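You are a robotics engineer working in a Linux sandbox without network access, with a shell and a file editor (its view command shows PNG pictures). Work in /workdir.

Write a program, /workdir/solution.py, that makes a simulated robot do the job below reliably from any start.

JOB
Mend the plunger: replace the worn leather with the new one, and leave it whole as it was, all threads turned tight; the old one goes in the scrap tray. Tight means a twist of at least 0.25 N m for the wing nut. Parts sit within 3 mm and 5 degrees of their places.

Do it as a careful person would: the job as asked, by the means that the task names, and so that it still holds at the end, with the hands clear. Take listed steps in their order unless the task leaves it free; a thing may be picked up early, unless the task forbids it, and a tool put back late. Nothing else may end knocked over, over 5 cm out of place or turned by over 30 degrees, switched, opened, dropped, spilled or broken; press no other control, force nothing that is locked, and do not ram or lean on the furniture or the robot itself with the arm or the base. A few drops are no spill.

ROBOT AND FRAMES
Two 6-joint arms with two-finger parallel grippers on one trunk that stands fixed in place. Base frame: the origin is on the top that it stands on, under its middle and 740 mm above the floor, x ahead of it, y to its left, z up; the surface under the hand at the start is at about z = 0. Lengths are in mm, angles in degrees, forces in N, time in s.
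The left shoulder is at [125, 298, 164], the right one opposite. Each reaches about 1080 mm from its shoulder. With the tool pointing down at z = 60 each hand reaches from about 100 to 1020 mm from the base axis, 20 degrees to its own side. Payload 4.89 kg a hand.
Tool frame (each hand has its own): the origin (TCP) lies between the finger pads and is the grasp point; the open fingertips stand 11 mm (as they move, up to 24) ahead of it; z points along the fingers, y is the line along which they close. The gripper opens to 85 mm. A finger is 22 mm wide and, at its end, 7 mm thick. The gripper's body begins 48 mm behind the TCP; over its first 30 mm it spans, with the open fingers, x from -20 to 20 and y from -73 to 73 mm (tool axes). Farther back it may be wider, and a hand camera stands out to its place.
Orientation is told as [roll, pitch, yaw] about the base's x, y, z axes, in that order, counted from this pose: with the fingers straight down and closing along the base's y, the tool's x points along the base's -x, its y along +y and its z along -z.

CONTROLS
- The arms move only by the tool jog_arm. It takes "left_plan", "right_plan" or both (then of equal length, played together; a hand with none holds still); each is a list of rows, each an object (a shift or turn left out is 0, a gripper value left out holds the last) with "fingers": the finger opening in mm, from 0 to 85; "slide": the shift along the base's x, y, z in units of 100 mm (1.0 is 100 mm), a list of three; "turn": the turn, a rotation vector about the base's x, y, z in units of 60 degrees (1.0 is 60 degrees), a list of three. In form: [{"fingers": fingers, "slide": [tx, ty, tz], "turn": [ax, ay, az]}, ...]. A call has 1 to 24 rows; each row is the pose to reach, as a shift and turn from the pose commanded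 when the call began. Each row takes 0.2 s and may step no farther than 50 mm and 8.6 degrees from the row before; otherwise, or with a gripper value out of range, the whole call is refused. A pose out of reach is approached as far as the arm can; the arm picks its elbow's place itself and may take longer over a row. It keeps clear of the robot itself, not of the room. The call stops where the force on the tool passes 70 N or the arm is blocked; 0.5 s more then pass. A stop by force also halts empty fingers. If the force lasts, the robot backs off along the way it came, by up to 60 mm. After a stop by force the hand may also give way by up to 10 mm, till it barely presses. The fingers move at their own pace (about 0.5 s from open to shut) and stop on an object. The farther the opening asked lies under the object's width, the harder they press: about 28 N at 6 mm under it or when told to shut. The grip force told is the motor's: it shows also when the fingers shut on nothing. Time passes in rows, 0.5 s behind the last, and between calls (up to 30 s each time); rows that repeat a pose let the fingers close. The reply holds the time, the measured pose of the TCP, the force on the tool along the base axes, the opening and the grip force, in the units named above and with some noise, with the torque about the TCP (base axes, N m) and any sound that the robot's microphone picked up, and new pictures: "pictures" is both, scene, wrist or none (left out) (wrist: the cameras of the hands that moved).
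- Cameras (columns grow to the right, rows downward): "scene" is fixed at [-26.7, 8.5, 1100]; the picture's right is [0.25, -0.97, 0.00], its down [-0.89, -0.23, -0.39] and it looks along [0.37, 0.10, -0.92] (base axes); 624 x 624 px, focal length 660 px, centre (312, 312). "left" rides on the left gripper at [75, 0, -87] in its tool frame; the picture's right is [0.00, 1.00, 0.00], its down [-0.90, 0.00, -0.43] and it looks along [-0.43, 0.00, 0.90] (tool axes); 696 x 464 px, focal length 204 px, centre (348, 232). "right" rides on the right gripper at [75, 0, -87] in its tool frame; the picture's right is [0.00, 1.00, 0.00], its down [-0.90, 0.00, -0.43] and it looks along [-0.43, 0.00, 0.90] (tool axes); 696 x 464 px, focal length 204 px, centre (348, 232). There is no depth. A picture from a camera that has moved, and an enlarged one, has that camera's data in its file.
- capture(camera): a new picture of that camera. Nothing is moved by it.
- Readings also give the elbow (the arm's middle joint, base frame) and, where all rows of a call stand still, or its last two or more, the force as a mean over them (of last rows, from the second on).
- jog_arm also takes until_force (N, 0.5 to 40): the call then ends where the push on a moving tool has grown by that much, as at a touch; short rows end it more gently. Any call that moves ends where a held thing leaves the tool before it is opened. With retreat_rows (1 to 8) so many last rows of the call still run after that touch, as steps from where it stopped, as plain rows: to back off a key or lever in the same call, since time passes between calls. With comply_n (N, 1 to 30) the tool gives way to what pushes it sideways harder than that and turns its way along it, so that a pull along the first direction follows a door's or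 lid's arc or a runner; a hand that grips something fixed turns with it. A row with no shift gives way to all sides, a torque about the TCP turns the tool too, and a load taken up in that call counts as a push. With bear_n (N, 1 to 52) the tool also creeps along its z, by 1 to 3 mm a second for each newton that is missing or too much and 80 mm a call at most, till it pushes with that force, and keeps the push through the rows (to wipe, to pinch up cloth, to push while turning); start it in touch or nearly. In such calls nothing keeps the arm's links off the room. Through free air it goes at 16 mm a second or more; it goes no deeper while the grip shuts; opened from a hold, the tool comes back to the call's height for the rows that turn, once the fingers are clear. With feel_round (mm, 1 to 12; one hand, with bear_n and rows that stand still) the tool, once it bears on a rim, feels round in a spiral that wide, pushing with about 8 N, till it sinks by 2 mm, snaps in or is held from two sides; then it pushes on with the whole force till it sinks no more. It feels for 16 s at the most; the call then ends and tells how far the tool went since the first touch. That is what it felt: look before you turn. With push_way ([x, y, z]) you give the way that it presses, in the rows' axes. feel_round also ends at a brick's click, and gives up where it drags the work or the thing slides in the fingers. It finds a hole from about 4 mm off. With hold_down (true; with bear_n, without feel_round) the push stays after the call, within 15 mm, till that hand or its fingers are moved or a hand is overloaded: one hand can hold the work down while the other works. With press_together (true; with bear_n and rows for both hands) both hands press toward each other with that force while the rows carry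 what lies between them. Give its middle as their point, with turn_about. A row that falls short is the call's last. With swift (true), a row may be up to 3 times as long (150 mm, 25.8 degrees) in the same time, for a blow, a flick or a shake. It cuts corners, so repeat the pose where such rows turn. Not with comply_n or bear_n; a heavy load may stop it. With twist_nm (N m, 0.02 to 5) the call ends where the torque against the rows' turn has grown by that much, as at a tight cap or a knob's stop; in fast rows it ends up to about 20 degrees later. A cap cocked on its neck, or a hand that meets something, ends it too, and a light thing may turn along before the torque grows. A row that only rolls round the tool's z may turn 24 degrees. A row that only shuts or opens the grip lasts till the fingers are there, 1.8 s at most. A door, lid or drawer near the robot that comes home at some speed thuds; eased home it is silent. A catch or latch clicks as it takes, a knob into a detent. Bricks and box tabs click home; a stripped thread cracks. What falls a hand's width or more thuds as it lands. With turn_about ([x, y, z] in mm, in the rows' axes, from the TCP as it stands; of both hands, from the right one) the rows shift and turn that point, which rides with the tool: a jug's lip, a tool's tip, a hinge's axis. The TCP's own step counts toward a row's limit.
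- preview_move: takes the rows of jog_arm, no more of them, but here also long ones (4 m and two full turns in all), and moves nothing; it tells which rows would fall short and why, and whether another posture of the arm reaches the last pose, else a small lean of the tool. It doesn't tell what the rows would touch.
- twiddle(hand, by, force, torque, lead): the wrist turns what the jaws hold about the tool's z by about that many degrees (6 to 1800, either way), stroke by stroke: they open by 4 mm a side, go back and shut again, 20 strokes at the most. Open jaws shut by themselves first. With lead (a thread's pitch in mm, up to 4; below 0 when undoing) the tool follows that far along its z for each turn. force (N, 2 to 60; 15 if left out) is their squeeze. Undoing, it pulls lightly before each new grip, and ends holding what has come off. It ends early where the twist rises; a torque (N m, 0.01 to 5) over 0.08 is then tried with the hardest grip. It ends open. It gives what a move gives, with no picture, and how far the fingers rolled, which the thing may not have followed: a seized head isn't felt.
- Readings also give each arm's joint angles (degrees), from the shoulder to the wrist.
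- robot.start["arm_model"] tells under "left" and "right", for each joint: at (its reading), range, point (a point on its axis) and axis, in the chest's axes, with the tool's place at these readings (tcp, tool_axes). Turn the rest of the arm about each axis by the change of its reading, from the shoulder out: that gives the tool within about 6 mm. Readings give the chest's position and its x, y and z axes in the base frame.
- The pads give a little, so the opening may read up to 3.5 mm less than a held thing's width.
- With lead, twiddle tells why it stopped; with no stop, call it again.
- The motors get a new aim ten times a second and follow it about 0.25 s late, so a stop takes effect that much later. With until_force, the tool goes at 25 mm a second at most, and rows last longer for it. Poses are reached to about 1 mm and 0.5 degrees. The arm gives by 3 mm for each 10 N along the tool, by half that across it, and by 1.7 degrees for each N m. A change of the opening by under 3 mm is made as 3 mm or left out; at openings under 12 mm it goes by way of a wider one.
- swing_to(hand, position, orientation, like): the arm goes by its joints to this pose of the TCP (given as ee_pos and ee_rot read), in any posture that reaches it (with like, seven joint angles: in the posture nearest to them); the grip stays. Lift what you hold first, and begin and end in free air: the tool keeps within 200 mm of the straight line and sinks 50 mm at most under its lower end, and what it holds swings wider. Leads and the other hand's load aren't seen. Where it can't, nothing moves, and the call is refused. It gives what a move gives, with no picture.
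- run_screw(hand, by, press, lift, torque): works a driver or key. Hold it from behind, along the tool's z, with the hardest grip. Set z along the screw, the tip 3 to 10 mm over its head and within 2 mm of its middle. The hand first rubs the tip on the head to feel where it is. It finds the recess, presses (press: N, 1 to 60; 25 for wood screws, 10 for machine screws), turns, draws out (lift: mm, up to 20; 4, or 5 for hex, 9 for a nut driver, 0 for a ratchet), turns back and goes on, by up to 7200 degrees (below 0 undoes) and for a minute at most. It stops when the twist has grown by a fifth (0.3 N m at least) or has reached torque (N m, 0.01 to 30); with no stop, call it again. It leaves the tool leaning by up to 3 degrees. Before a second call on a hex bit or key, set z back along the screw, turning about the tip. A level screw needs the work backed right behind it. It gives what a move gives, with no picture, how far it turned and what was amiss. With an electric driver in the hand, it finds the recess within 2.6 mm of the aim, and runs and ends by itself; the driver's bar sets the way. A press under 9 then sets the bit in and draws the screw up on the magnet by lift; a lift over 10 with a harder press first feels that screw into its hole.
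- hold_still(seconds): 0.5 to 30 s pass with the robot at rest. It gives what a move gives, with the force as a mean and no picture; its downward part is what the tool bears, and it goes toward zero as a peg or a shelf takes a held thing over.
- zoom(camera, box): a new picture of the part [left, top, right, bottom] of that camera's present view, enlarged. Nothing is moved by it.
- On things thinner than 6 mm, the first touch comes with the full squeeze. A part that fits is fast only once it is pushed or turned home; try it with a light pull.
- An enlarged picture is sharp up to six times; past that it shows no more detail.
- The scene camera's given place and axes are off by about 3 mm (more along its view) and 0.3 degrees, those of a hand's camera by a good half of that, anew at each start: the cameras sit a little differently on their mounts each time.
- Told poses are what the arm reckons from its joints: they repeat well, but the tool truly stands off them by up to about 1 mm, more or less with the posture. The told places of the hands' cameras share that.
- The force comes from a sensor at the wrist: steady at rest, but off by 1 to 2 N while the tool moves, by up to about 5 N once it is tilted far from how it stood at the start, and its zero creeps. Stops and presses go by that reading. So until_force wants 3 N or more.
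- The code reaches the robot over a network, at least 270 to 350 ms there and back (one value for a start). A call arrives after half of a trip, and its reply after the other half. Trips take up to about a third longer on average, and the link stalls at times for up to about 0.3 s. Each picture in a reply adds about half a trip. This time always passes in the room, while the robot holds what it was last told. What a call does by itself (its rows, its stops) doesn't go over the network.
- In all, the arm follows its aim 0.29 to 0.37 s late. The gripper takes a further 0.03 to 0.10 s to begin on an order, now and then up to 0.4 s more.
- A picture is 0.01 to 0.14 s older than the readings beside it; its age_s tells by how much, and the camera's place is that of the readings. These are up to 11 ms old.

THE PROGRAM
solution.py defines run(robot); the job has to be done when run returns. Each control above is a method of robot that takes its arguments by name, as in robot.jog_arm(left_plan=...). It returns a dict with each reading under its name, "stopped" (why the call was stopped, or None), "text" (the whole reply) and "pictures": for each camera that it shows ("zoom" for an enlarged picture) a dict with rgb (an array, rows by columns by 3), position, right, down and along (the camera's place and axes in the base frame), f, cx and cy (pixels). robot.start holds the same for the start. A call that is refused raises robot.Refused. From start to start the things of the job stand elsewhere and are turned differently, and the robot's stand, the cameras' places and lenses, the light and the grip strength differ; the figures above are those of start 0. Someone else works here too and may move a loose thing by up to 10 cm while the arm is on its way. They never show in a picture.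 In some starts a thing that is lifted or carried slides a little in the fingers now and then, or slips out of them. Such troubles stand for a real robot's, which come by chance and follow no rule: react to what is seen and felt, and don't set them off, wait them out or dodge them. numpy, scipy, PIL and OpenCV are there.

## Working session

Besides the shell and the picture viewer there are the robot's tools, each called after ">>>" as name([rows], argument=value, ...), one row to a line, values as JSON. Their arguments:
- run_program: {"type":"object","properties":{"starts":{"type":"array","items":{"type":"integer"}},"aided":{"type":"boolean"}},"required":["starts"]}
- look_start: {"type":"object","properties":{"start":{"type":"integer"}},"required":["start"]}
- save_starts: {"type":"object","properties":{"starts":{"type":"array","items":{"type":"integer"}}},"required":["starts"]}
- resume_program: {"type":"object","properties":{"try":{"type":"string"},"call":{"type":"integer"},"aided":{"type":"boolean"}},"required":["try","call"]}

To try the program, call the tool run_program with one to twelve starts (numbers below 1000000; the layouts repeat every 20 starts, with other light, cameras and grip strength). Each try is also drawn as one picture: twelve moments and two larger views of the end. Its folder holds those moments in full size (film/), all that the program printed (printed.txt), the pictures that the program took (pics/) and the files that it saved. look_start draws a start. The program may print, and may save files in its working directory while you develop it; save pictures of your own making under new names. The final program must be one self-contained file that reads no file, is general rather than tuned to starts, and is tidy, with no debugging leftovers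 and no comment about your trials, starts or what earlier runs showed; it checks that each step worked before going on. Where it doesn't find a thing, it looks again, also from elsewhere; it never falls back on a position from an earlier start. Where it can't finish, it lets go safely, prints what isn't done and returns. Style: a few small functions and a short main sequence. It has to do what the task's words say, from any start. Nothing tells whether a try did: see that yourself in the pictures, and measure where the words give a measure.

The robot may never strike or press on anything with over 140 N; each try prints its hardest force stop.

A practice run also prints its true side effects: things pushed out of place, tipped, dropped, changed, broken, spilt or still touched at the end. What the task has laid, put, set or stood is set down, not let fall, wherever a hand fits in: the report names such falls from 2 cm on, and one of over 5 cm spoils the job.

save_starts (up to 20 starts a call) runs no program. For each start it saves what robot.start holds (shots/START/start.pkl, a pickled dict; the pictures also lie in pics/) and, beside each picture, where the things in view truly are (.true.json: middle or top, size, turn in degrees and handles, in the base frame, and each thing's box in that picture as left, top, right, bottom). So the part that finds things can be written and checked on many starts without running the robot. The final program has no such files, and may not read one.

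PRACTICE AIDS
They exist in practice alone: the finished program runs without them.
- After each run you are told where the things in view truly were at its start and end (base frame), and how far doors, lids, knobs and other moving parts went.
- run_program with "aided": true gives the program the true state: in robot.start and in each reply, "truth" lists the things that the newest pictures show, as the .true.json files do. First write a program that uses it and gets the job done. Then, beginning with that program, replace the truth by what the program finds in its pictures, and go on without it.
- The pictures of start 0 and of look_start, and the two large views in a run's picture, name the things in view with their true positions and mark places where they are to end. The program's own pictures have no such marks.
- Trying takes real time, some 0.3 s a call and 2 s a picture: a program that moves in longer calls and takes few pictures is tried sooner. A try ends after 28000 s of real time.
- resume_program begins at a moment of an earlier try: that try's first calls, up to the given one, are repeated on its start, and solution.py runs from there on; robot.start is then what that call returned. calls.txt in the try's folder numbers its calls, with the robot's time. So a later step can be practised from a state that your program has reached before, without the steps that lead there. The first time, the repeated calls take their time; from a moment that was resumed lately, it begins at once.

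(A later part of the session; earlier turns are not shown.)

View /workdir/pics/sheet0.png

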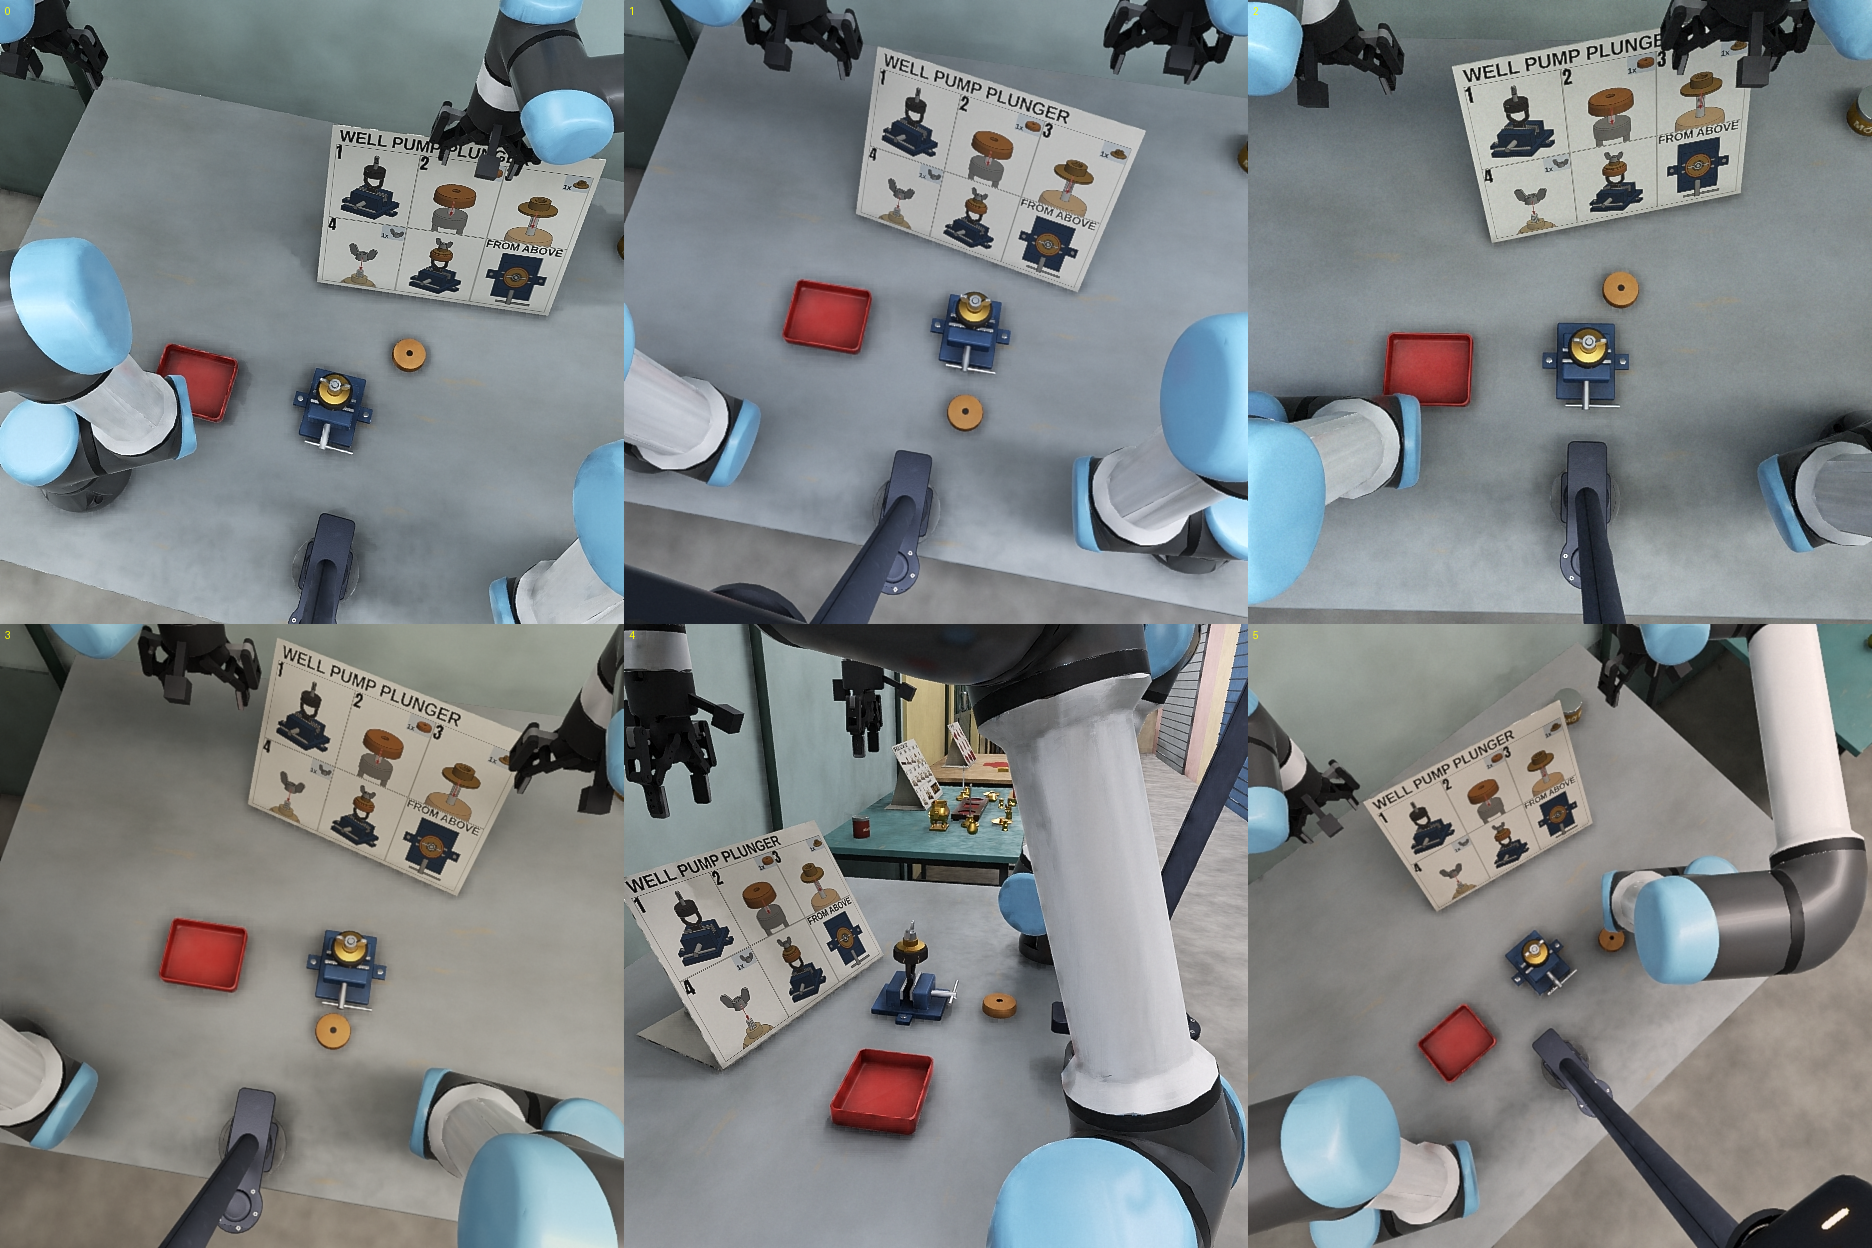

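View /workdir/pics/sheet6.png

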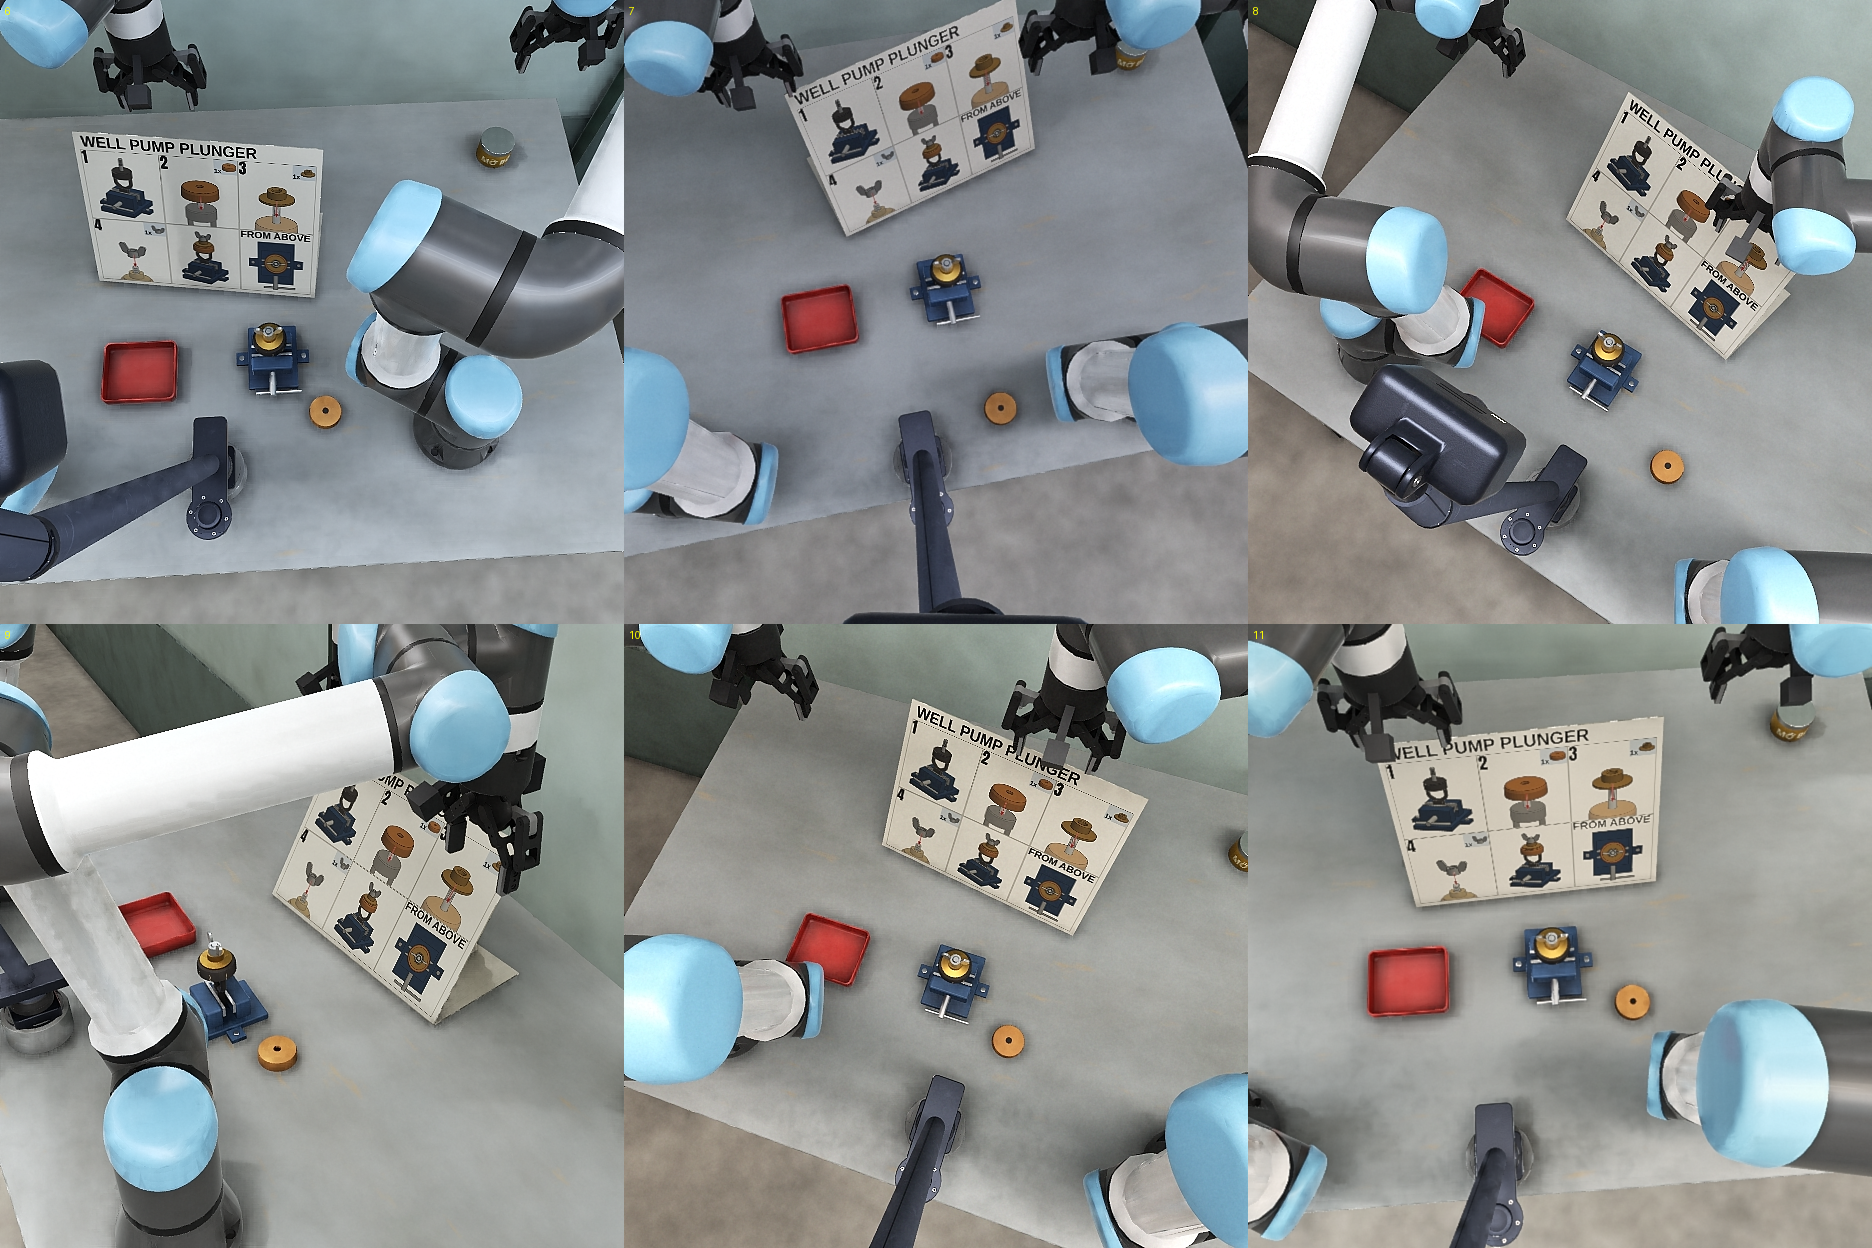

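View /workdir/pics/sheet12.png

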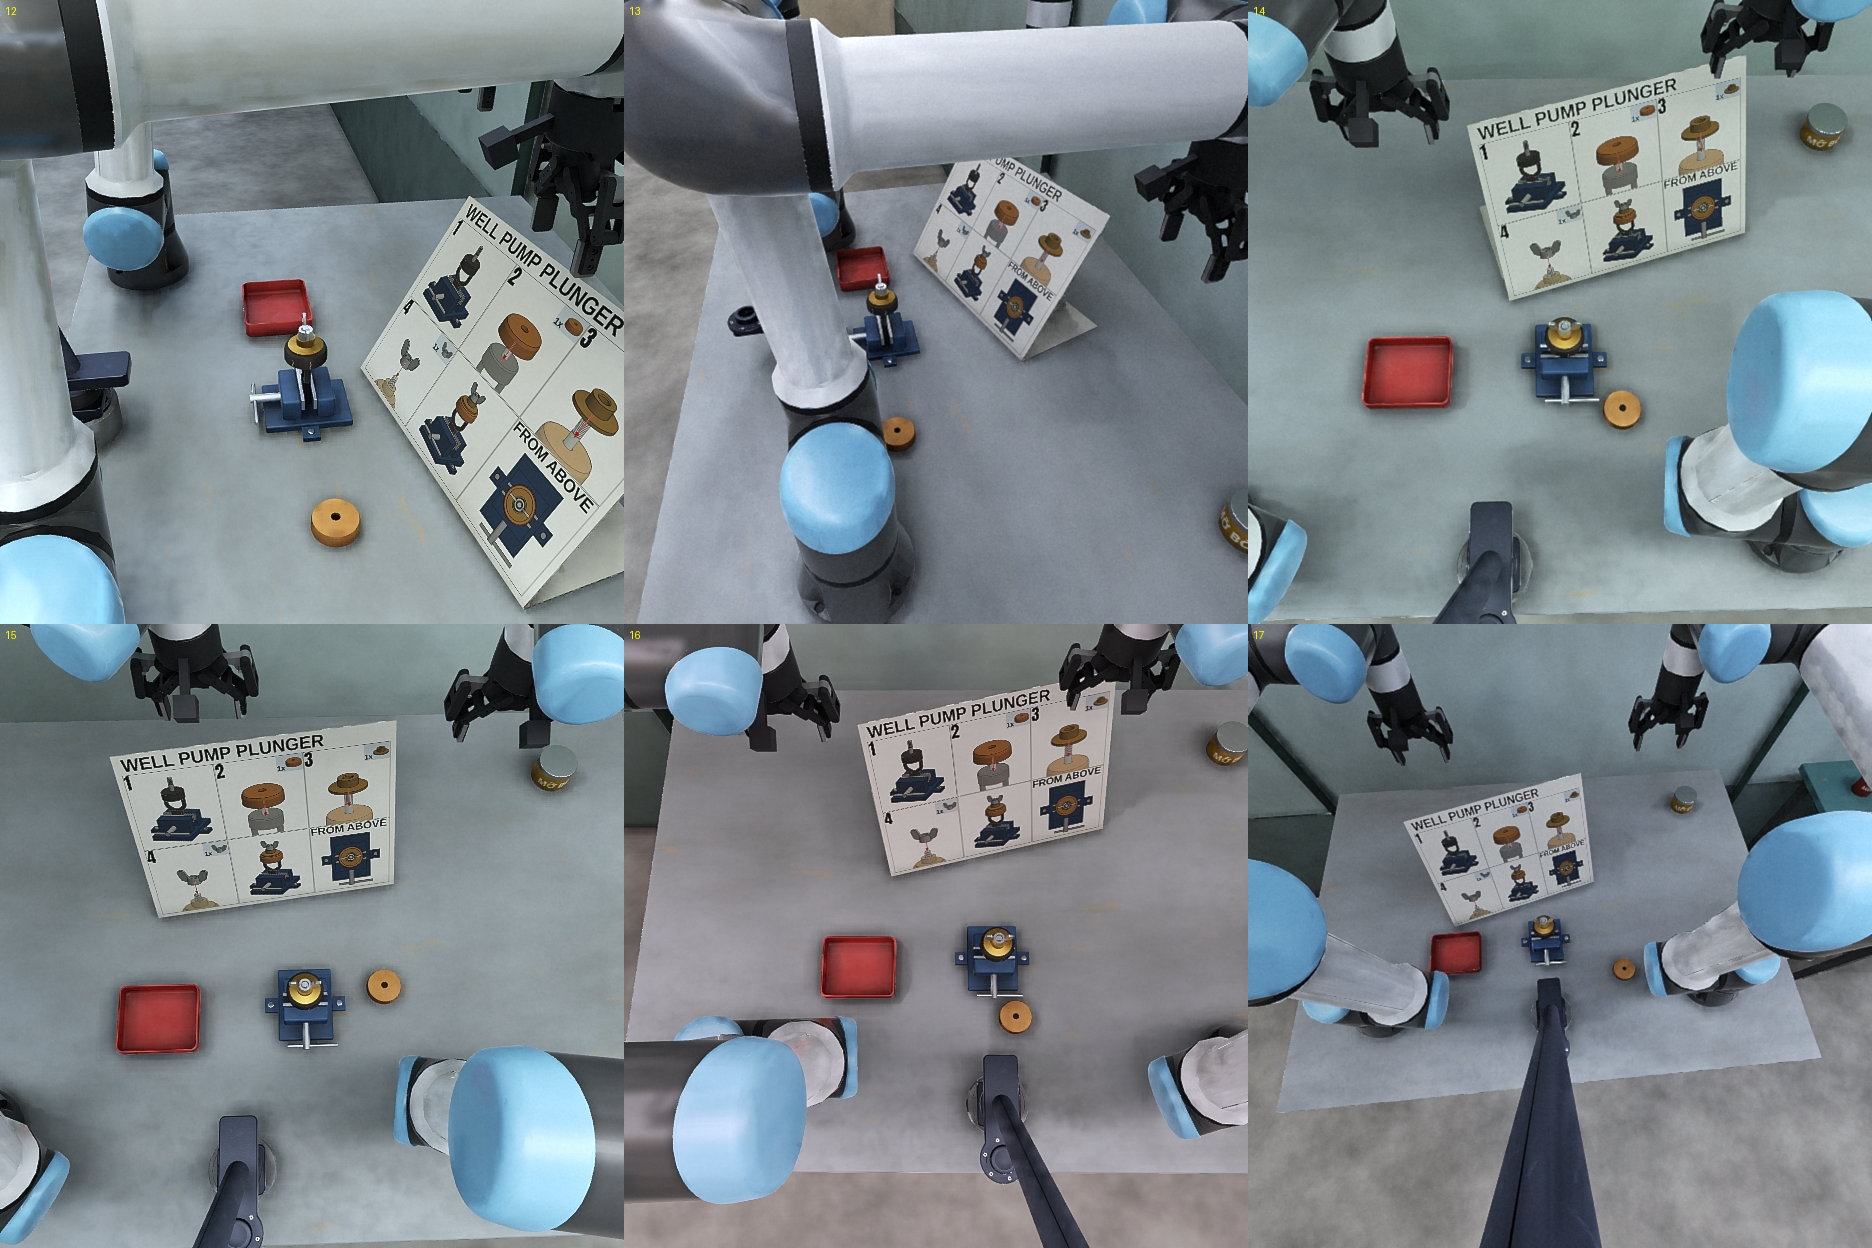

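```bash
cd /workdir; cat > solution.py <<'E'
import numpy as np
def proj(p,X):
    d=np.array(X,float)-p['position']
    z=d@p['along']
    return p['cx']+p['f']*(d@p['right'])/z, p['cy']+p['f']*(d@p['down'])/z
def run(robot):
    s=robot.start
    print(s['truth'])
    T=s['truth']
    T=T['things'] if isinstance(T,dict) and 'things' in T else T
    t={a['name']:a for a in T}
    p=s['pictures']['scene']
    c=t['wing nut']['centre']
    u,v=proj(p,[c[0],c[1],90])
    r=robot.zoom(camera='scene',box=[int(u-60),int(v-60),int(u+60),int(v+60)])
    print(r['text']); print({k:(v if k!='rgb' else v.shape) for k,v in r['pictures']['zoom'].items()})
    b=t['leaflet']['box']
    r=robot.zoom(camera='scene',box=b)
    c=t['new leather']['centre']
    u,v=proj(p,c)
    r=robot.zoom(camera='scene',box=[int(u-50),int(v-50),int(u+50),int(v+50)])
E
```

```text
(no output)
```

>>> run_program(starts=[4,15], aided=true)

```text
start 4: the program crashed; ended at 0 s after 1 calls; force stops 0; side effects: none; picture: runs/002_start4/film.png
truly, at the start (base frame, mm): new leather middle [154.0, -163.0, 9.0], turned 83.0 degrees; follower plate middle [305.0, -150.0, 119.0], turned -90.0 degrees; wing nut middle [305.0, -150.0, 138.0], turned -90.0 degrees; worn leather middle [305.0, -150.0, 103.0], turned -90.0 degrees; scrap top [285.0, 90.0, 4.0], turned -90.0 degrees; leaflet middle [557.0, -146.0, 133.0], turned -107.0 degrees
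truly, at the end (base frame, mm): new leather middle [154.0, -163.0, 9.0], turned 83.0 degrees; follower plate middle [305.0, -150.0, 119.0], turned -90.0 degrees; wing nut middle [305.0, -150.0, 138.0], turned -90.0 degrees; worn leather middle [305.0, -150.0, 103.0], turned -90.0 degrees; scrap top [285.0, 90.0, 4.0], turned -90.0 degrees; leaflet middle [557.0, -146.0, 133.0], turned -107.0 degrees
[{'name': 'new leather', 'centre': [154.0, -163.0, 9.0], 'size': [58.0, 58.0, 18.0], 'yaw': 83.0, 'tilt': 0, 'foot_top_z': [0.0, 18.0]}, {'name': 'follower plate', 'centre': [305.0, -150.0, 119.0], 'size': [47.0, 47.0, 15.0], 'yaw': -90.0, 'tilt': 0, 'foot_top_z': [111.0, 126.0]}, {'name': 'wing nut', 'centre': [305.0, -150.0, 138.0], 'size': [47.0, 21.0, 24.0], 'yaw': -90.0, 'tilt': 0, 'foot_top_z': [126.0, 150.0]}, {'name': 'worn leather', 'centre': [305.0, -150.0, 103.0], 'size': [58.0, 58.0, 18.0], 'yaw': -90.0, 'tilt': 0, 'foot_top_z': [94.0, 112.0]}, {'name': 'scrap', 'top': [285.0, 90.0, 4.0], 'size': [124.0, 104.0], 'yaw': -90.0}, {'name': 'leaflet', 'centre': [557.0, -146.0, 133.0], 'size': [420.0, 193.0, 265.0], 'yaw': -107.0, 'tilt': 0, 'foot_top_z': [0.0, 265.0]}]
5.20 times; it has an f, cx and cy of its own
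{'position': array([107.9, 660.7, 509.6]), 'right': array([-0.9812, -0.193 ,  0.    ]), 'down': array([-0.0792,  0.4025, -0.912 ]), 'along': array([ 0.1761, -0.8948, -0.4102]), 'f': 2888.3, 'cx': 431.6, 'cy': 187.2, 'age_s': 0.113, 'rgb': (624, 624, 3)}
Traceback (most recent call last):
  File "solution.py", line 17, in run
    b=t['leaflet']['box']
      ~~~~~~~~~~~~^^^^^^^
KeyError: 'box'

start 15: the program crashed; ended at 1 s after 1 calls; force stops 0; side effects: none; picture: runs/002_start15/film.png
truly, at the start (base frame, mm): new leather middle [282.0, -234.0, 9.0], turned -107.0 degrees; follower plate middle [255.0, -100.0, 119.0], turned -90.0 degrees; wing nut middle [255.0, -100.0, 138.0], turned -90.0 degrees; worn leather middle [255.0, -100.0, 103.0], turned -90.0 degrees; scrap top [235.0, 140.0, 4.0], turned -90.0 degrees; leaflet middle [539.0, -44.0, 133.0], turned -83.0 degrees
truly, at the end (base frame, mm): new leather middle [282.0, -234.0, 9.0], turned -107.0 degrees; follower plate middle [255.0, -100.0, 119.0], turned -90.0 degrees; wing nut middle [255.0, -100.0, 138.0], turned -90.0 degrees; worn leather middle [255.0, -100.0, 103.0], turned -90.0 degrees; scrap top [235.0, 140.0, 4.0], turned -90.0 degrees; leaflet middle [539.0, -44.0, 133.0], turned -83.0 degrees
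[{'name': 'new leather', 'centre': [282.0, -234.0, 9.0], 'size': [58.0, 58.0, 18.0], 'yaw': -107.0, 'tilt': 0, 'foot_top_z': [0.0, 18.0]}, {'name': 'follower plate', 'centre': [255.0, -100.0, 119.0], 'size': [47.0, 47.0, 15.0], 'yaw': -90.0, 'tilt': 0, 'foot_top_z': [111.0, 126.0]}, {'name': 'wing nut', 'centre': [255.0, -100.0, 138.0], 'size': [47.0, 21.0, 24.0], 'yaw': -90.0, 'tilt': 0, 'foot_top_z': [126.0, 150.0]}, {'name': 'worn leather', 'centre': [255.0, -100.0, 103.0], 'size': [58.0, 58.0, 18.0], 'yaw': -90.0, 'tilt': 0, 'foot_top_z': [94.0, 112.0]}, {'name': 'scrap', 'top': [235.0, 140.0, 4.0], 'size': [124.0, 104.0], 'yaw': -90.0}, {'name': 'leaflet', 'centre': [539.0, -44.0, 133.0], 'size': [420.0, 193.0, 265.0], 'yaw': -83.0, 'tilt': 0, 'foot_top_z': [0.0, 265.0]}]
5.20 times; it has an f, cx and cy of its own
{'position': array([  19. ,  -95.3, 1030.2]), 'right': array([-0.0313, -0.9995,  0.    ]), 'down': array([-0.9457,  0.0296, -0.3238]), 'along': array([ 0.3236, -0.0101, -0.9461]), 'f': 3247.4, 'cx': 322.4, 'cy': 41.6, 'age_s': 0.049, 'rgb': (624, 624, 3)}
Traceback (most recent call last):
  File "solution.py", line 17, in run
    b=t['leaflet']['box']
      ~~~~~~~~~~~~^^^^^^^
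KeyError: 'box'
```

```bash
cd /workdir; cat > solution.py <<'E'
import numpy as np
from scipy.spatial.transform import Rotation as Rot
def proj(p,X):
    d=np.array(X,float)-p['position']
    z=d@p['along']
    return p['cx']+p['f']*(d@p['right'])/z, p['cy']+p['f']*(d@p['down'])/z
class A:
    def __init__(s,robot,hand):
        s.r=robot; s.h=hand; s.last=robot.start
    def pos(s): return np.array(s.last[s.h+'_ee_pos'])
    def rot(s): return Rot.from_euler('xyz',s.last[s.h+'_ee_rot'],degrees=True)
    def go(s,p,rpy=(0,0,0),fingers=None,**kw):
        d=np.array(p)-s.pos(); rv=(Rot.from_euler('xyz',rpy,degrees=True)*s.rot().inv()).as_rotvec(degrees=True)
        n=int(max(1,np.ceil(np.linalg.norm(d)/40),np.ceil(np.linalg.norm(rv)/8)))
        rows=[dict(slide=list(d*(i+1)/n/100),turn=list(rv*(i+1)/n/60)) for i in range(n)]
        if fingers is not None:
            for r in rows: r['fingers']=fingers
        s.last=s.r.jog_arm(**{s.h+'_plan':rows},**kw)
        print(s.last['text'])
        return s.last
def zoom(robot,cam,p,X,half):
    u,v=proj(p,X)
    w=half*p['rgb'].shape[1]/p['rgb'].shape[0]
    return robot.zoom(camera=cam,box=[int(u-w),int(v-half),int(u+w),int(v+half)])
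def run(robot):
    s=robot.start
    t={a['name']:a for a in s['truth']}
    p=s['pictures']['scene']
    c=np.array(t['wing nut']['centre'])
    zoom(robot,'scene',p,t['leaflet']['centre'],150)
    a=A(robot,'right')
    a.go([c[0],c[1],400])
    r=a.go([c[0]+20,c[1],220],pictures='both')
    r=zoom(robot,'right',r['pictures']['right'],c,60)
    print(r['text'])
    r=a.go([c[0],c[1],180],pictures='wrist')
    r=zoom(robot,'right',r['pictures']['right'],c,70)
    r=a.go([c[0],c[1],220],(0,0,90))
    r=a.go([c[0],c[1]-70,140],(0,0,90),pictures='wrist')
    r=zoom(robot,'right',r['pictures']['right'],c-[0,0,20],70)
E
```

```text
(no output)
```

>>> run_program(starts=[15], aided=true)

```text
start 15: the program ran to its end; ended at 15 s after 9 calls; force stops 0; side effects: none; picture: runs/003_start15/film.png
truly, at the start (base frame, mm): new leather middle [282.0, -234.0, 9.0], turned -107.0 degrees; follower plate middle [255.0, -100.0, 119.0], turned -90.0 degrees; wing nut middle [255.0, -100.0, 138.0], turned -90.0 degrees; worn leather middle [255.0, -100.0, 103.0], turned -90.0 degrees; scrap top [235.0, 140.0, 4.0], turned -90.0 degrees; leaflet middle [539.0, -44.0, 133.0], turned -83.0 degrees
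truly, at the end (base frame, mm): new leather middle [282.0, -234.0, 9.0], turned -107.0 degrees; follower plate middle [255.0, -100.0, 119.0], turned -90.0 degrees; wing nut middle [255.0, -100.0, 138.0], turned -90.0 degrees; worn leather middle [255.0, -100.0, 103.0], turned -90.0 degrees; scrap top [235.0, 140.0, 4.0], turned -90.0 degrees; leaflet middle [539.0, -44.0, 133.0], turned -83.0 degrees; scrap tray middle [235.0, 140.0, 14.0], turned -90.0 degrees
ght_joint angles: [35.6, -15.7, 0.0, 122.1, 106.5, 89.8, 35.7]
right_elbow: [-36.9, -481.1, 573.0]
right joints allow a turn about the tool's z of: [140.0, -210.0]
chest position: [0.0, -0.1, 164.0]
chest axes: [[1.0, 0.0, 0.0], [0.0, 1.0, 0.0], [0.0, 0.0, 1.0]]
3.87 times; it has an f, cx and cy of its own
time: 7.8
left_ee_pos: [560.7, 21.7, 371.3]
left_ee_rot: [0.0, 0.0, 0.0]
left_ft_force: [-0.2, 0.0, 0.0]
left_torque: [0.01, -0.03, -0.01]
left_finger_gap: 85.3
left_gripper_force: 0.2
left_joint angles: [26.4, 18.7, 0.0, 64.4, 83.1, 90.0, 26.4]
left_elbow: [179.0, 353.1, 566.9]
right_ee_pos: [255.3, -100.3, 180.2]
right_ee_rot: [0.2, -0.1, -0.1]
right_ft_force: [0.1, -0.5, 0.0]
right_torque: [0.06, 0.0, 0.02]
right_finger_gap: 85.3
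right_gripper_force: 0.1
right_joint angles: [37.5, -15.3, 0.0, 128.1, 112.9, 89.9, 37.6]
right_elbow: [-33.1, -482.8, 574.0]
right joints allow a turn about the tool's z of: [130.0, -210.0]
chest position: [0.0, -0.1, 164.0]
chest axes: [[1.0, 0.0, 0.0], [0.0, 1.0, 0.0], [0.0, 0.0, 1.0]]
time: 12.0
left_ee_pos: [560.7, 21.7, 371.3]
left_ee_rot: [0.0, 0.0, 0.0]
left_ft_force: [-0.1, 0.1, -0.2]
left_torque: [0.01, -0.03, 0.0]
left_finger_gap: 85.3
left_gripper_force: 0.1
left_joint angles: [26.4, 18.7, 0.0, 64.4, 83.1, 90.0, 26.4]
left_elbow: [179.0, 353.1, 566.9]
right_ee_pos: [255.4, -100.1, 219.9]
right_ee_rot: [-0.3, -0.1, 90.4]
right_ft_force: [0.0, 0.4, -0.6]
right_torque: [-0.07, 0.0, -0.01]
right_finger_gap: 85.3
right_gripper_force: 0.1
right_joint angles: [37.7, -17.5, 0.0, 123.5, 106.3, 90.1, -52.7]
right_elbow: [-46.0, -492.9, 568.8]
right joints allow a turn about the tool's z of: [220.0, -120.0]
chest position: [0.0, -0.1, 164.0]
chest axes: [[1.0, 0.0, 0.0], [0.0, 1.0, 0.0], [0.0, 0.0, 1.0]]
time: 13.6
left_ee_pos: [560.7, 21.6, 371.3]
left_ee_rot: [0.0, 0.0, 0.0]
left_ft_force: [-0.2, 0.3, -0.3]
left_torque: [-0.05, -0.04, 0.01]
left_finger_gap: 85.3
left_gripper_force: 0.0
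left_joint angles: [26.4, 18.7, 0.0, 64.4, 83.1, 90.0, 26.4]
left_elbow: [179.0, 353.1, 566.9]
right_ee_pos: [254.4, -169.4, 139.6]
right_ee_rot: [0.0, 0.1, 89.8]
right_ft_force: [-0.7, 0.0, -0.7]
right_torque: [-0.02, -0.08, 0.01]
right_finger_gap: 85.3
right_gripper_force: 0.0
right_joint angles: [27.3, -22.5, 0.0, 139.0, 116.4, 90.1, -62.5]
right_elbow: [-88.1, -488.0, 557.0]
right joints allow a turn about the tool's z of: [230.0, -110.0]
chest position: [0.0, -0.1, 164.0]
chest axes: [[1.0, 0.0, 0.0], [0.0, 1.0, 0.0], [0.0, 0.0, 1.0]]
```

```bash
cd /workdir; ls -R runs/003_start15; cat runs/003_start15/calls.txt | cut -c1-300
```

```text
runs/003_start15:
calls.txt
film
film.png
pics
printed.txt
solution.py

runs/003_start15/film:
00_0s.png
01_0s.png
02_5s.png
03_5s.png
04_5s.png
05_5s.png
06_12s.png
07_12s.png
08_12s.png
09_12s.png
10_15s.png
11_15s.png

runs/003_start15/pics:
000_left.json
000_left.png
000_right.json
000_right.png
000_scene.json
000_scene.png
001_zoom.json
001_zoom.png
003_right.json
003_right.png
003_scene.json
003_scene.png
004_zoom.json
004_zoom.png
005_right.json
005_right.png
006_zoom.json
006_zoom.png
009_right.json
009_right.png
010_zoom.json
010_zoom.png
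1 0.3 s zoom
2 3.5 s jog_arm
3 5.5 s jog_arm
4 6.3 s zoom
5 7.8 s jog_arm
6 8.4 s zoom
7 12.0 s jog_arm
8 13.6 s jog_arm
9 14.2 s zoom
```

View /workdir/runs/003_start15/pics/001_zoom.png

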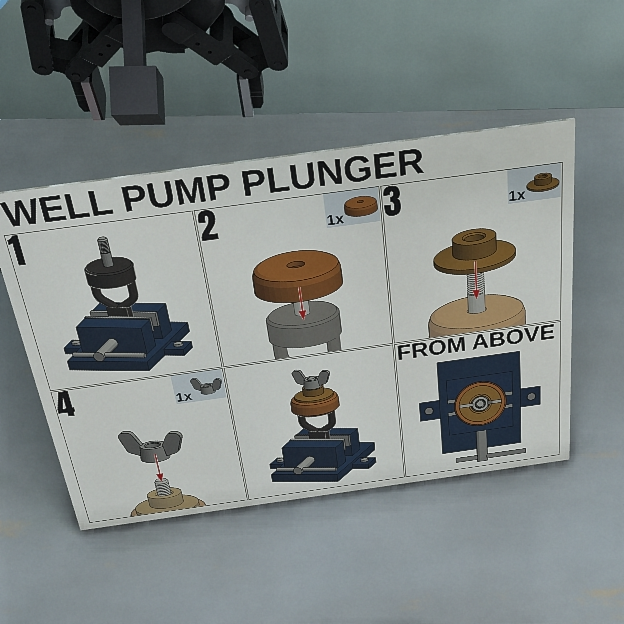

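View /workdir/runs/003_start15/pics/006_zoom.png

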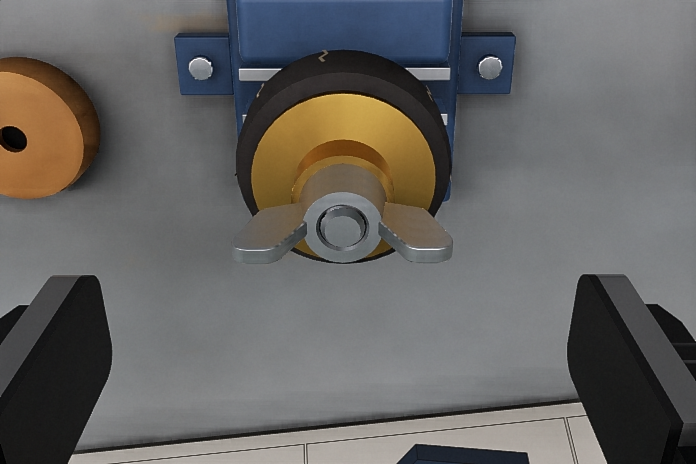

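View /workdir/runs/003_start15/pics/010_zoom.png

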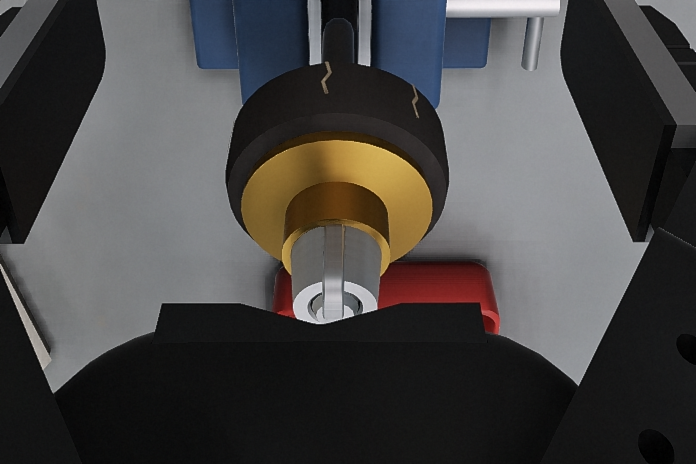

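View /workdir/runs/003_start15/pics/003_right.png

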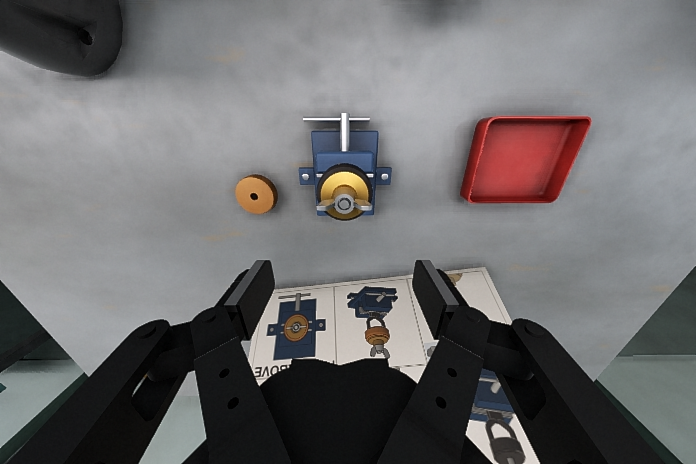

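View /workdir/runs/002_start4/pics/001_zoom.png

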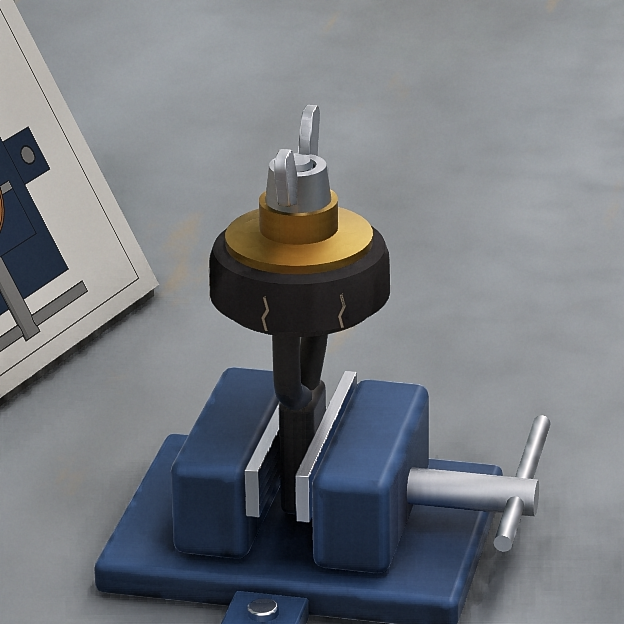

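```bash
mkdir -p /workdir/dev; cd /workdir; cat > dev/lib.py <<'E'
import numpy as np
from scipy.spatial.transform import Rotation as Rot
np.set_printoptions(precision=2,suppress=True,linewidth=200)
def proj(p,X):
    d=np.array(X,float)-p['position']
    z=d@p['along']
    return p['cx']+p['f']*(d@p['right'])/z, p['cy']+p['f']*(d@p['down'])/z
def zoom(robot,cam,p,X,half):
    u,v=proj(p,X)
    w=half*p['rgb'].shape[1]/p['rgb'].shape[0]
    return robot.zoom(camera=cam,box=[int(u-w),int(v-half),int(u+w),int(v+half)])
STD=('time','left_','right_','chest','right joints','left joints')
class A:
    def __init__(s,robot,hand):
        s.r=robot; s.h=hand; s.last=robot.start; s.sync()
    def sync(s):
        s.cp=s.pos(); s.cr=s.rot()
    def pos(s): return np.array(s.last[s.h+'_ee_pos'])
    def rot(s): return Rot.from_euler('xyz',s.last[s.h+'_ee_rot'],degrees=True)
    def show(s,tag,r):
        s.last=r; h=s.h
        extra=[l for l in r['text'].split('\n') if not l.startswith(STD) or 'mean' in l and h in l]
        print(f"{tag} t={r['time']} p={r[h+'_ee_pos']} r={r[h+'_ee_rot']} e={s.pos()-s.cp} F={r[h+'_ft_force']} T={r[h+'_torque']} gap={r[h+'_finger_gap']} g={r[h+'_gripper_force']} j6={r[h+'_joint angles'][-1]} stop={r['stopped']}",*extra)
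        return r
    def jog(s,rows,tag='jog',**kw):
        r=s.r.jog_arm(**{s.h+'_plan':rows},**kw)
        s.cp=s.cp+100*np.array(rows[-1].get('slide',[0,0,0])); s.cr=Rot.from_rotvec(60*np.array(rows[-1].get('turn',[0,0,0])),degrees=True)*s.cr
        s.show(tag,r)
        if r['stopped'] or 'bear_n' in kw or 'comply_n' in kw: s.sync()
        return r
    def go(s,p,rpy=None,fingers=None,step=40,hold=0,tag='go',**kw):
        d=np.array(p)-s.cp
        rv=np.zeros(3) if rpy is None else (Rot.from_euler('xyz',rpy,degrees=True)*s.cr.inv()).as_rotvec(degrees=True)
        n=int(max(1,np.ceil(np.linalg.norm(d)/step),np.ceil(np.linalg.norm(rv)/8)))
        rows=[dict(slide=list(d*min(i+1,n)/n/100),turn=list(rv*min(i+1,n)/n/60)) for i in range(n+hold)]
        if fingers is not None:
            for r in rows: r['fingers']=fingers
        return s.jog(rows,tag,**kw)
    def grip(s,w,n=1,**kw): return s.jog([dict(fingers=w)]*n,f'grip{w}',**kw)
    def roll(s,deg,dz=0,step=15,**kw):
        n=int(np.ceil(abs(deg)/step))
        return s.jog([dict(slide=[0,0,dz*(i+1)/n/100],turn=[0,0,deg*(i+1)/n/60]) for i in range(n)],f'roll{deg}',**kw)
    def tw(s,**kw):
        r=s.show('twiddle',s.r.twiddle(hand=s.h,**kw)); s.sync(); return r
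def truth(r,name):
    for a in r.get('truth',[]):
        if a['name']==name: return a
E
cat > dev/e1.py <<'E'
def run(robot):
    s=robot.start
    c=np.array(truth(s,'wing nut')['centre'])
    a=A(robot,'right')
    a.go([c[0],c[1],400],(0,0,0))
    a.go([c[0],c[1],190],fingers=60)
    r=a.go([c[0],c[1],156],step=15,hold=2,pictures='wrist')
    r=a.grip(40,3,pictures='wrist')
    zoom(robot,'right',r['pictures']['right'],c,60)
    a.roll(45,step=5,pictures='wrist'); print(truth(a.last,'wing nut'))
    for k in range(3):
        a.roll(45,step=9,pictures='wrist'); print(truth(a.last,'wing nut'))
    a.grip(60)
    r=a.roll(-180,step=22.5,pictures='wrist'); print(truth(a.last,'wing nut'))
    a.tw(by=-360,force=20,lead=-1.5)
    r=robot.capture(camera='right'); print(truth(r,'wing nut'))
    zoom(robot,'right',r['pictures']['right'],c,60)
E
cat dev/lib.py dev/e1.py > solution.py
```

```text
(no output)
```

>>> run_program(starts=[15], aided=true)

```text
start 15: the program ran to its end; ended at 51 s after 14 calls; force stops 0; side effects: none; picture: runs/004_start15/film.png
truly, at the start (base frame, mm): new leather middle [282.0, -234.0, 9.0], turned -107.0 degrees; follower plate middle [255.0, -100.0, 119.0], turned -90.0 degrees; wing nut middle [255.0, -100.0, 138.0], turned -90.0 degrees; worn leather middle [255.0, -100.0, 103.0], turned -90.0 degrees; scrap top [235.0, 140.0, 4.0], turned -90.0 degrees; leaflet middle [539.0, -44.0, 133.0], turned -83.0 degrees
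truly, at the end (base frame, mm): new leather middle [282.0, -234.0, 9.0], turned -107.0 degrees; follower plate middle [255.0, -100.0, 119.0], turned -90.0 degrees; wing nut middle [255.0, -100.0, 141.0], turned 89.0 degrees; worn leather middle [255.0, -100.0, 103.0], turned -90.0 degrees; scrap top [235.0, 140.0, 4.0], turned -90.0 degrees; scrap tray middle [235.0, 140.0, 14.0], turned -90.0 degrees; leaflet middle [539.0, -44.0, 133.0], turned -83.0 degrees
[-0.1, 0.2, 0.0] e=[-0.2  0.2 -0.2] F=[-0.8, -0.1, 0.3] T=[0.0, -0.12, 0.0] gap=60.5 g=0.0 j6=37.7 stop=None
go t=7.1 p=[254.8, -99.7, 156.2] r=[0.0, 0.1, 0.0] e=[-0.2  0.3  0.2] F=[0.0, 0.3, 0.0] T=[-0.06, -0.01, 0.0] gap=60.5 g=0.1 j6=37.8 stop=None right_mean force: [-0.03, 0.38, -0.24]
grip40 t=9.2 p=[254.9, -100.0, 156.5] r=[-0.1, 0.1, -0.1] e=[-0.1  0.   0.5] F=[0.7, 0.9, -0.3] T=[-0.23, 0.01, 0.09] gap=46.7 g=19.0 j6=37.8 stop=None right_mean force: [0.19, -0.6, 0.31]
roll45 t=12.7 p=[254.8, -99.9, 156.6] r=[-0.1, 0.1, 45.0] e=[-0.2  0.1  0.6] F=[-1.0, -0.1, 2.5] T=[-0.06, -0.06, -0.05] gap=46.7 g=19.0 j6=-7.3 stop=None
{'name': 'wing nut', 'centre': [255.0, -100.0, 139.0], 'size': [47.0, 21.0, 24.0], 'yaw': -45.0, 'tilt': 0, 'foot_top_z': [127.0, 151.0]}
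roll45 t=14.9 p=[254.5, -100.0, 156.6] r=[0.0, 0.1, 89.8] e=[-0.5  0.   0.6] F=[-0.9, -0.3, 2.7] T=[-0.04, -0.04, -0.04] gap=46.7 g=19.6 j6=-52.1 stop=None
{'name': 'wing nut', 'centre': [255.0, -100.0, 139.0], 'size': [47.0, 21.0, 24.0], 'yaw': 0.0, 'tilt': 0, 'foot_top_z': [127.0, 151.0]}
roll45 t=17.1 p=[254.5, -100.0, 156.8] r=[0.0, 0.0, 135.0] e=[-0.5  0.   0.8] F=[-1.2, -0.7, 2.8] T=[0.0, -0.1, -0.04] gap=46.7 g=19.3 j6=-97.3 stop=None
{'name': 'wing nut', 'centre': [255.0, -100.0, 139.0], 'size': [47.0, 21.0, 24.0], 'yaw': 45.0, 'tilt': 0, 'foot_top_z': [127.0, 151.0]}
roll45 t=19.3 p=[254.4, -100.1, 157.0] r=[0.0, -0.1, 179.9] e=[-0.6 -0.1  1. ] F=[-0.8, -0.6, 3.1] T=[-0.01, -0.02, -0.04] gap=46.7 g=19.5 j6=-142.2 stop=None
{'name': 'wing nut', 'centre': [255.0, -100.0, 139.0], 'size': [47.0, 21.0, 24.0], 'yaw': 90.0, 'tilt': 0, 'foot_top_z': [127.0, 151.0]}
grip60 t=20.9 p=[254.6, -99.9, 155.9] r=[0.0, -0.1, 179.9] e=[-0.4  0.1 -0.1] F=[0.0, -0.3, 0.1] T=[0.03, 0.0, 0.01] gap=60.5 g=0.0 j6=-142.2 stop=None right_mean force: [-0.01, -0.31, 0.57]
roll-180 t=23.5 p=[254.5, -99.6, 155.9] r=[0.0, -0.2, 0.0] e=[-0.5  0.4 -0.1] F=[-0.4, 0.0, 0.0] T=[-0.02, -0.04, 0.02] gap=60.5 g=0.0 j6=37.9 stop=None
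{'name': 'wing nut', 'centre': [255.0, -100.0, 139.0], 'size': [47.0, 21.0, 24.0], 'yaw': 90.0, 'tilt': 0, 'foot_top_z': [127.0, 151.0]}
twiddle t=49.3 p=[254.9, -100.2, 157.7] r=[0.0, -0.4, 179.7] e=[-0.1 -0.2  1.7] F=[0.4, 0.0, -0.1] T=[-0.02, 0.05, -0.01] gap=68.0 g=0.0 j6=-142.1 stop=None right_mean force: [0.31, -0.02, -0.25] fingers rolled: -360.0 strokes: 3
{'name': 'wing nut', 'centre': [255.0, -100.0, 141.0], 'size': [47.0, 21.0, 24.0], 'yaw': 89.0, 'tilt': 0, 'foot_top_z': [129.0, 153.0]}
```

```bash
cd /workdir; cat runs/004_start15/calls.txt; cat > dev/e2.py <<'E'
def run(robot):
    s=robot.start
    c=np.array([255,-100,138.])
    a=A(robot,'right')
    for k in range(8):
        r=a.tw(by=-360,force=20,lead=-1.5)
        r=robot.capture(camera='right'); print(truth(r,'wing nut'))
        if a.last['right_gripper_force']>5: break
    zoom(robot,'right',r['pictures']['right'],c,60)
    r=a.go(a.cp+[0,0,30],step=5,pictures='wrist'); print(truth(r,'wing nut'))
    zoom(robot,'right',r['pictures']['right'],c,60)
E
cat dev/lib.py dev/e2.py > solution.py
```

```text
1 2.9 s jog_arm
2 5.1 s jog_arm
3 7.1 s jog_arm
4 9.2 s jog_arm
5 9.7 s zoom
6 12.7 s jog_arm
7 14.9 s jog_arm
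8 17.1 s jog_arm
9 19.3 s jog_arm
10 20.9 s jog_arm
11 23.5 s jog_arm
12 49.3 s twiddle
13 49.9 s capture
14 50.5 s zoom
```

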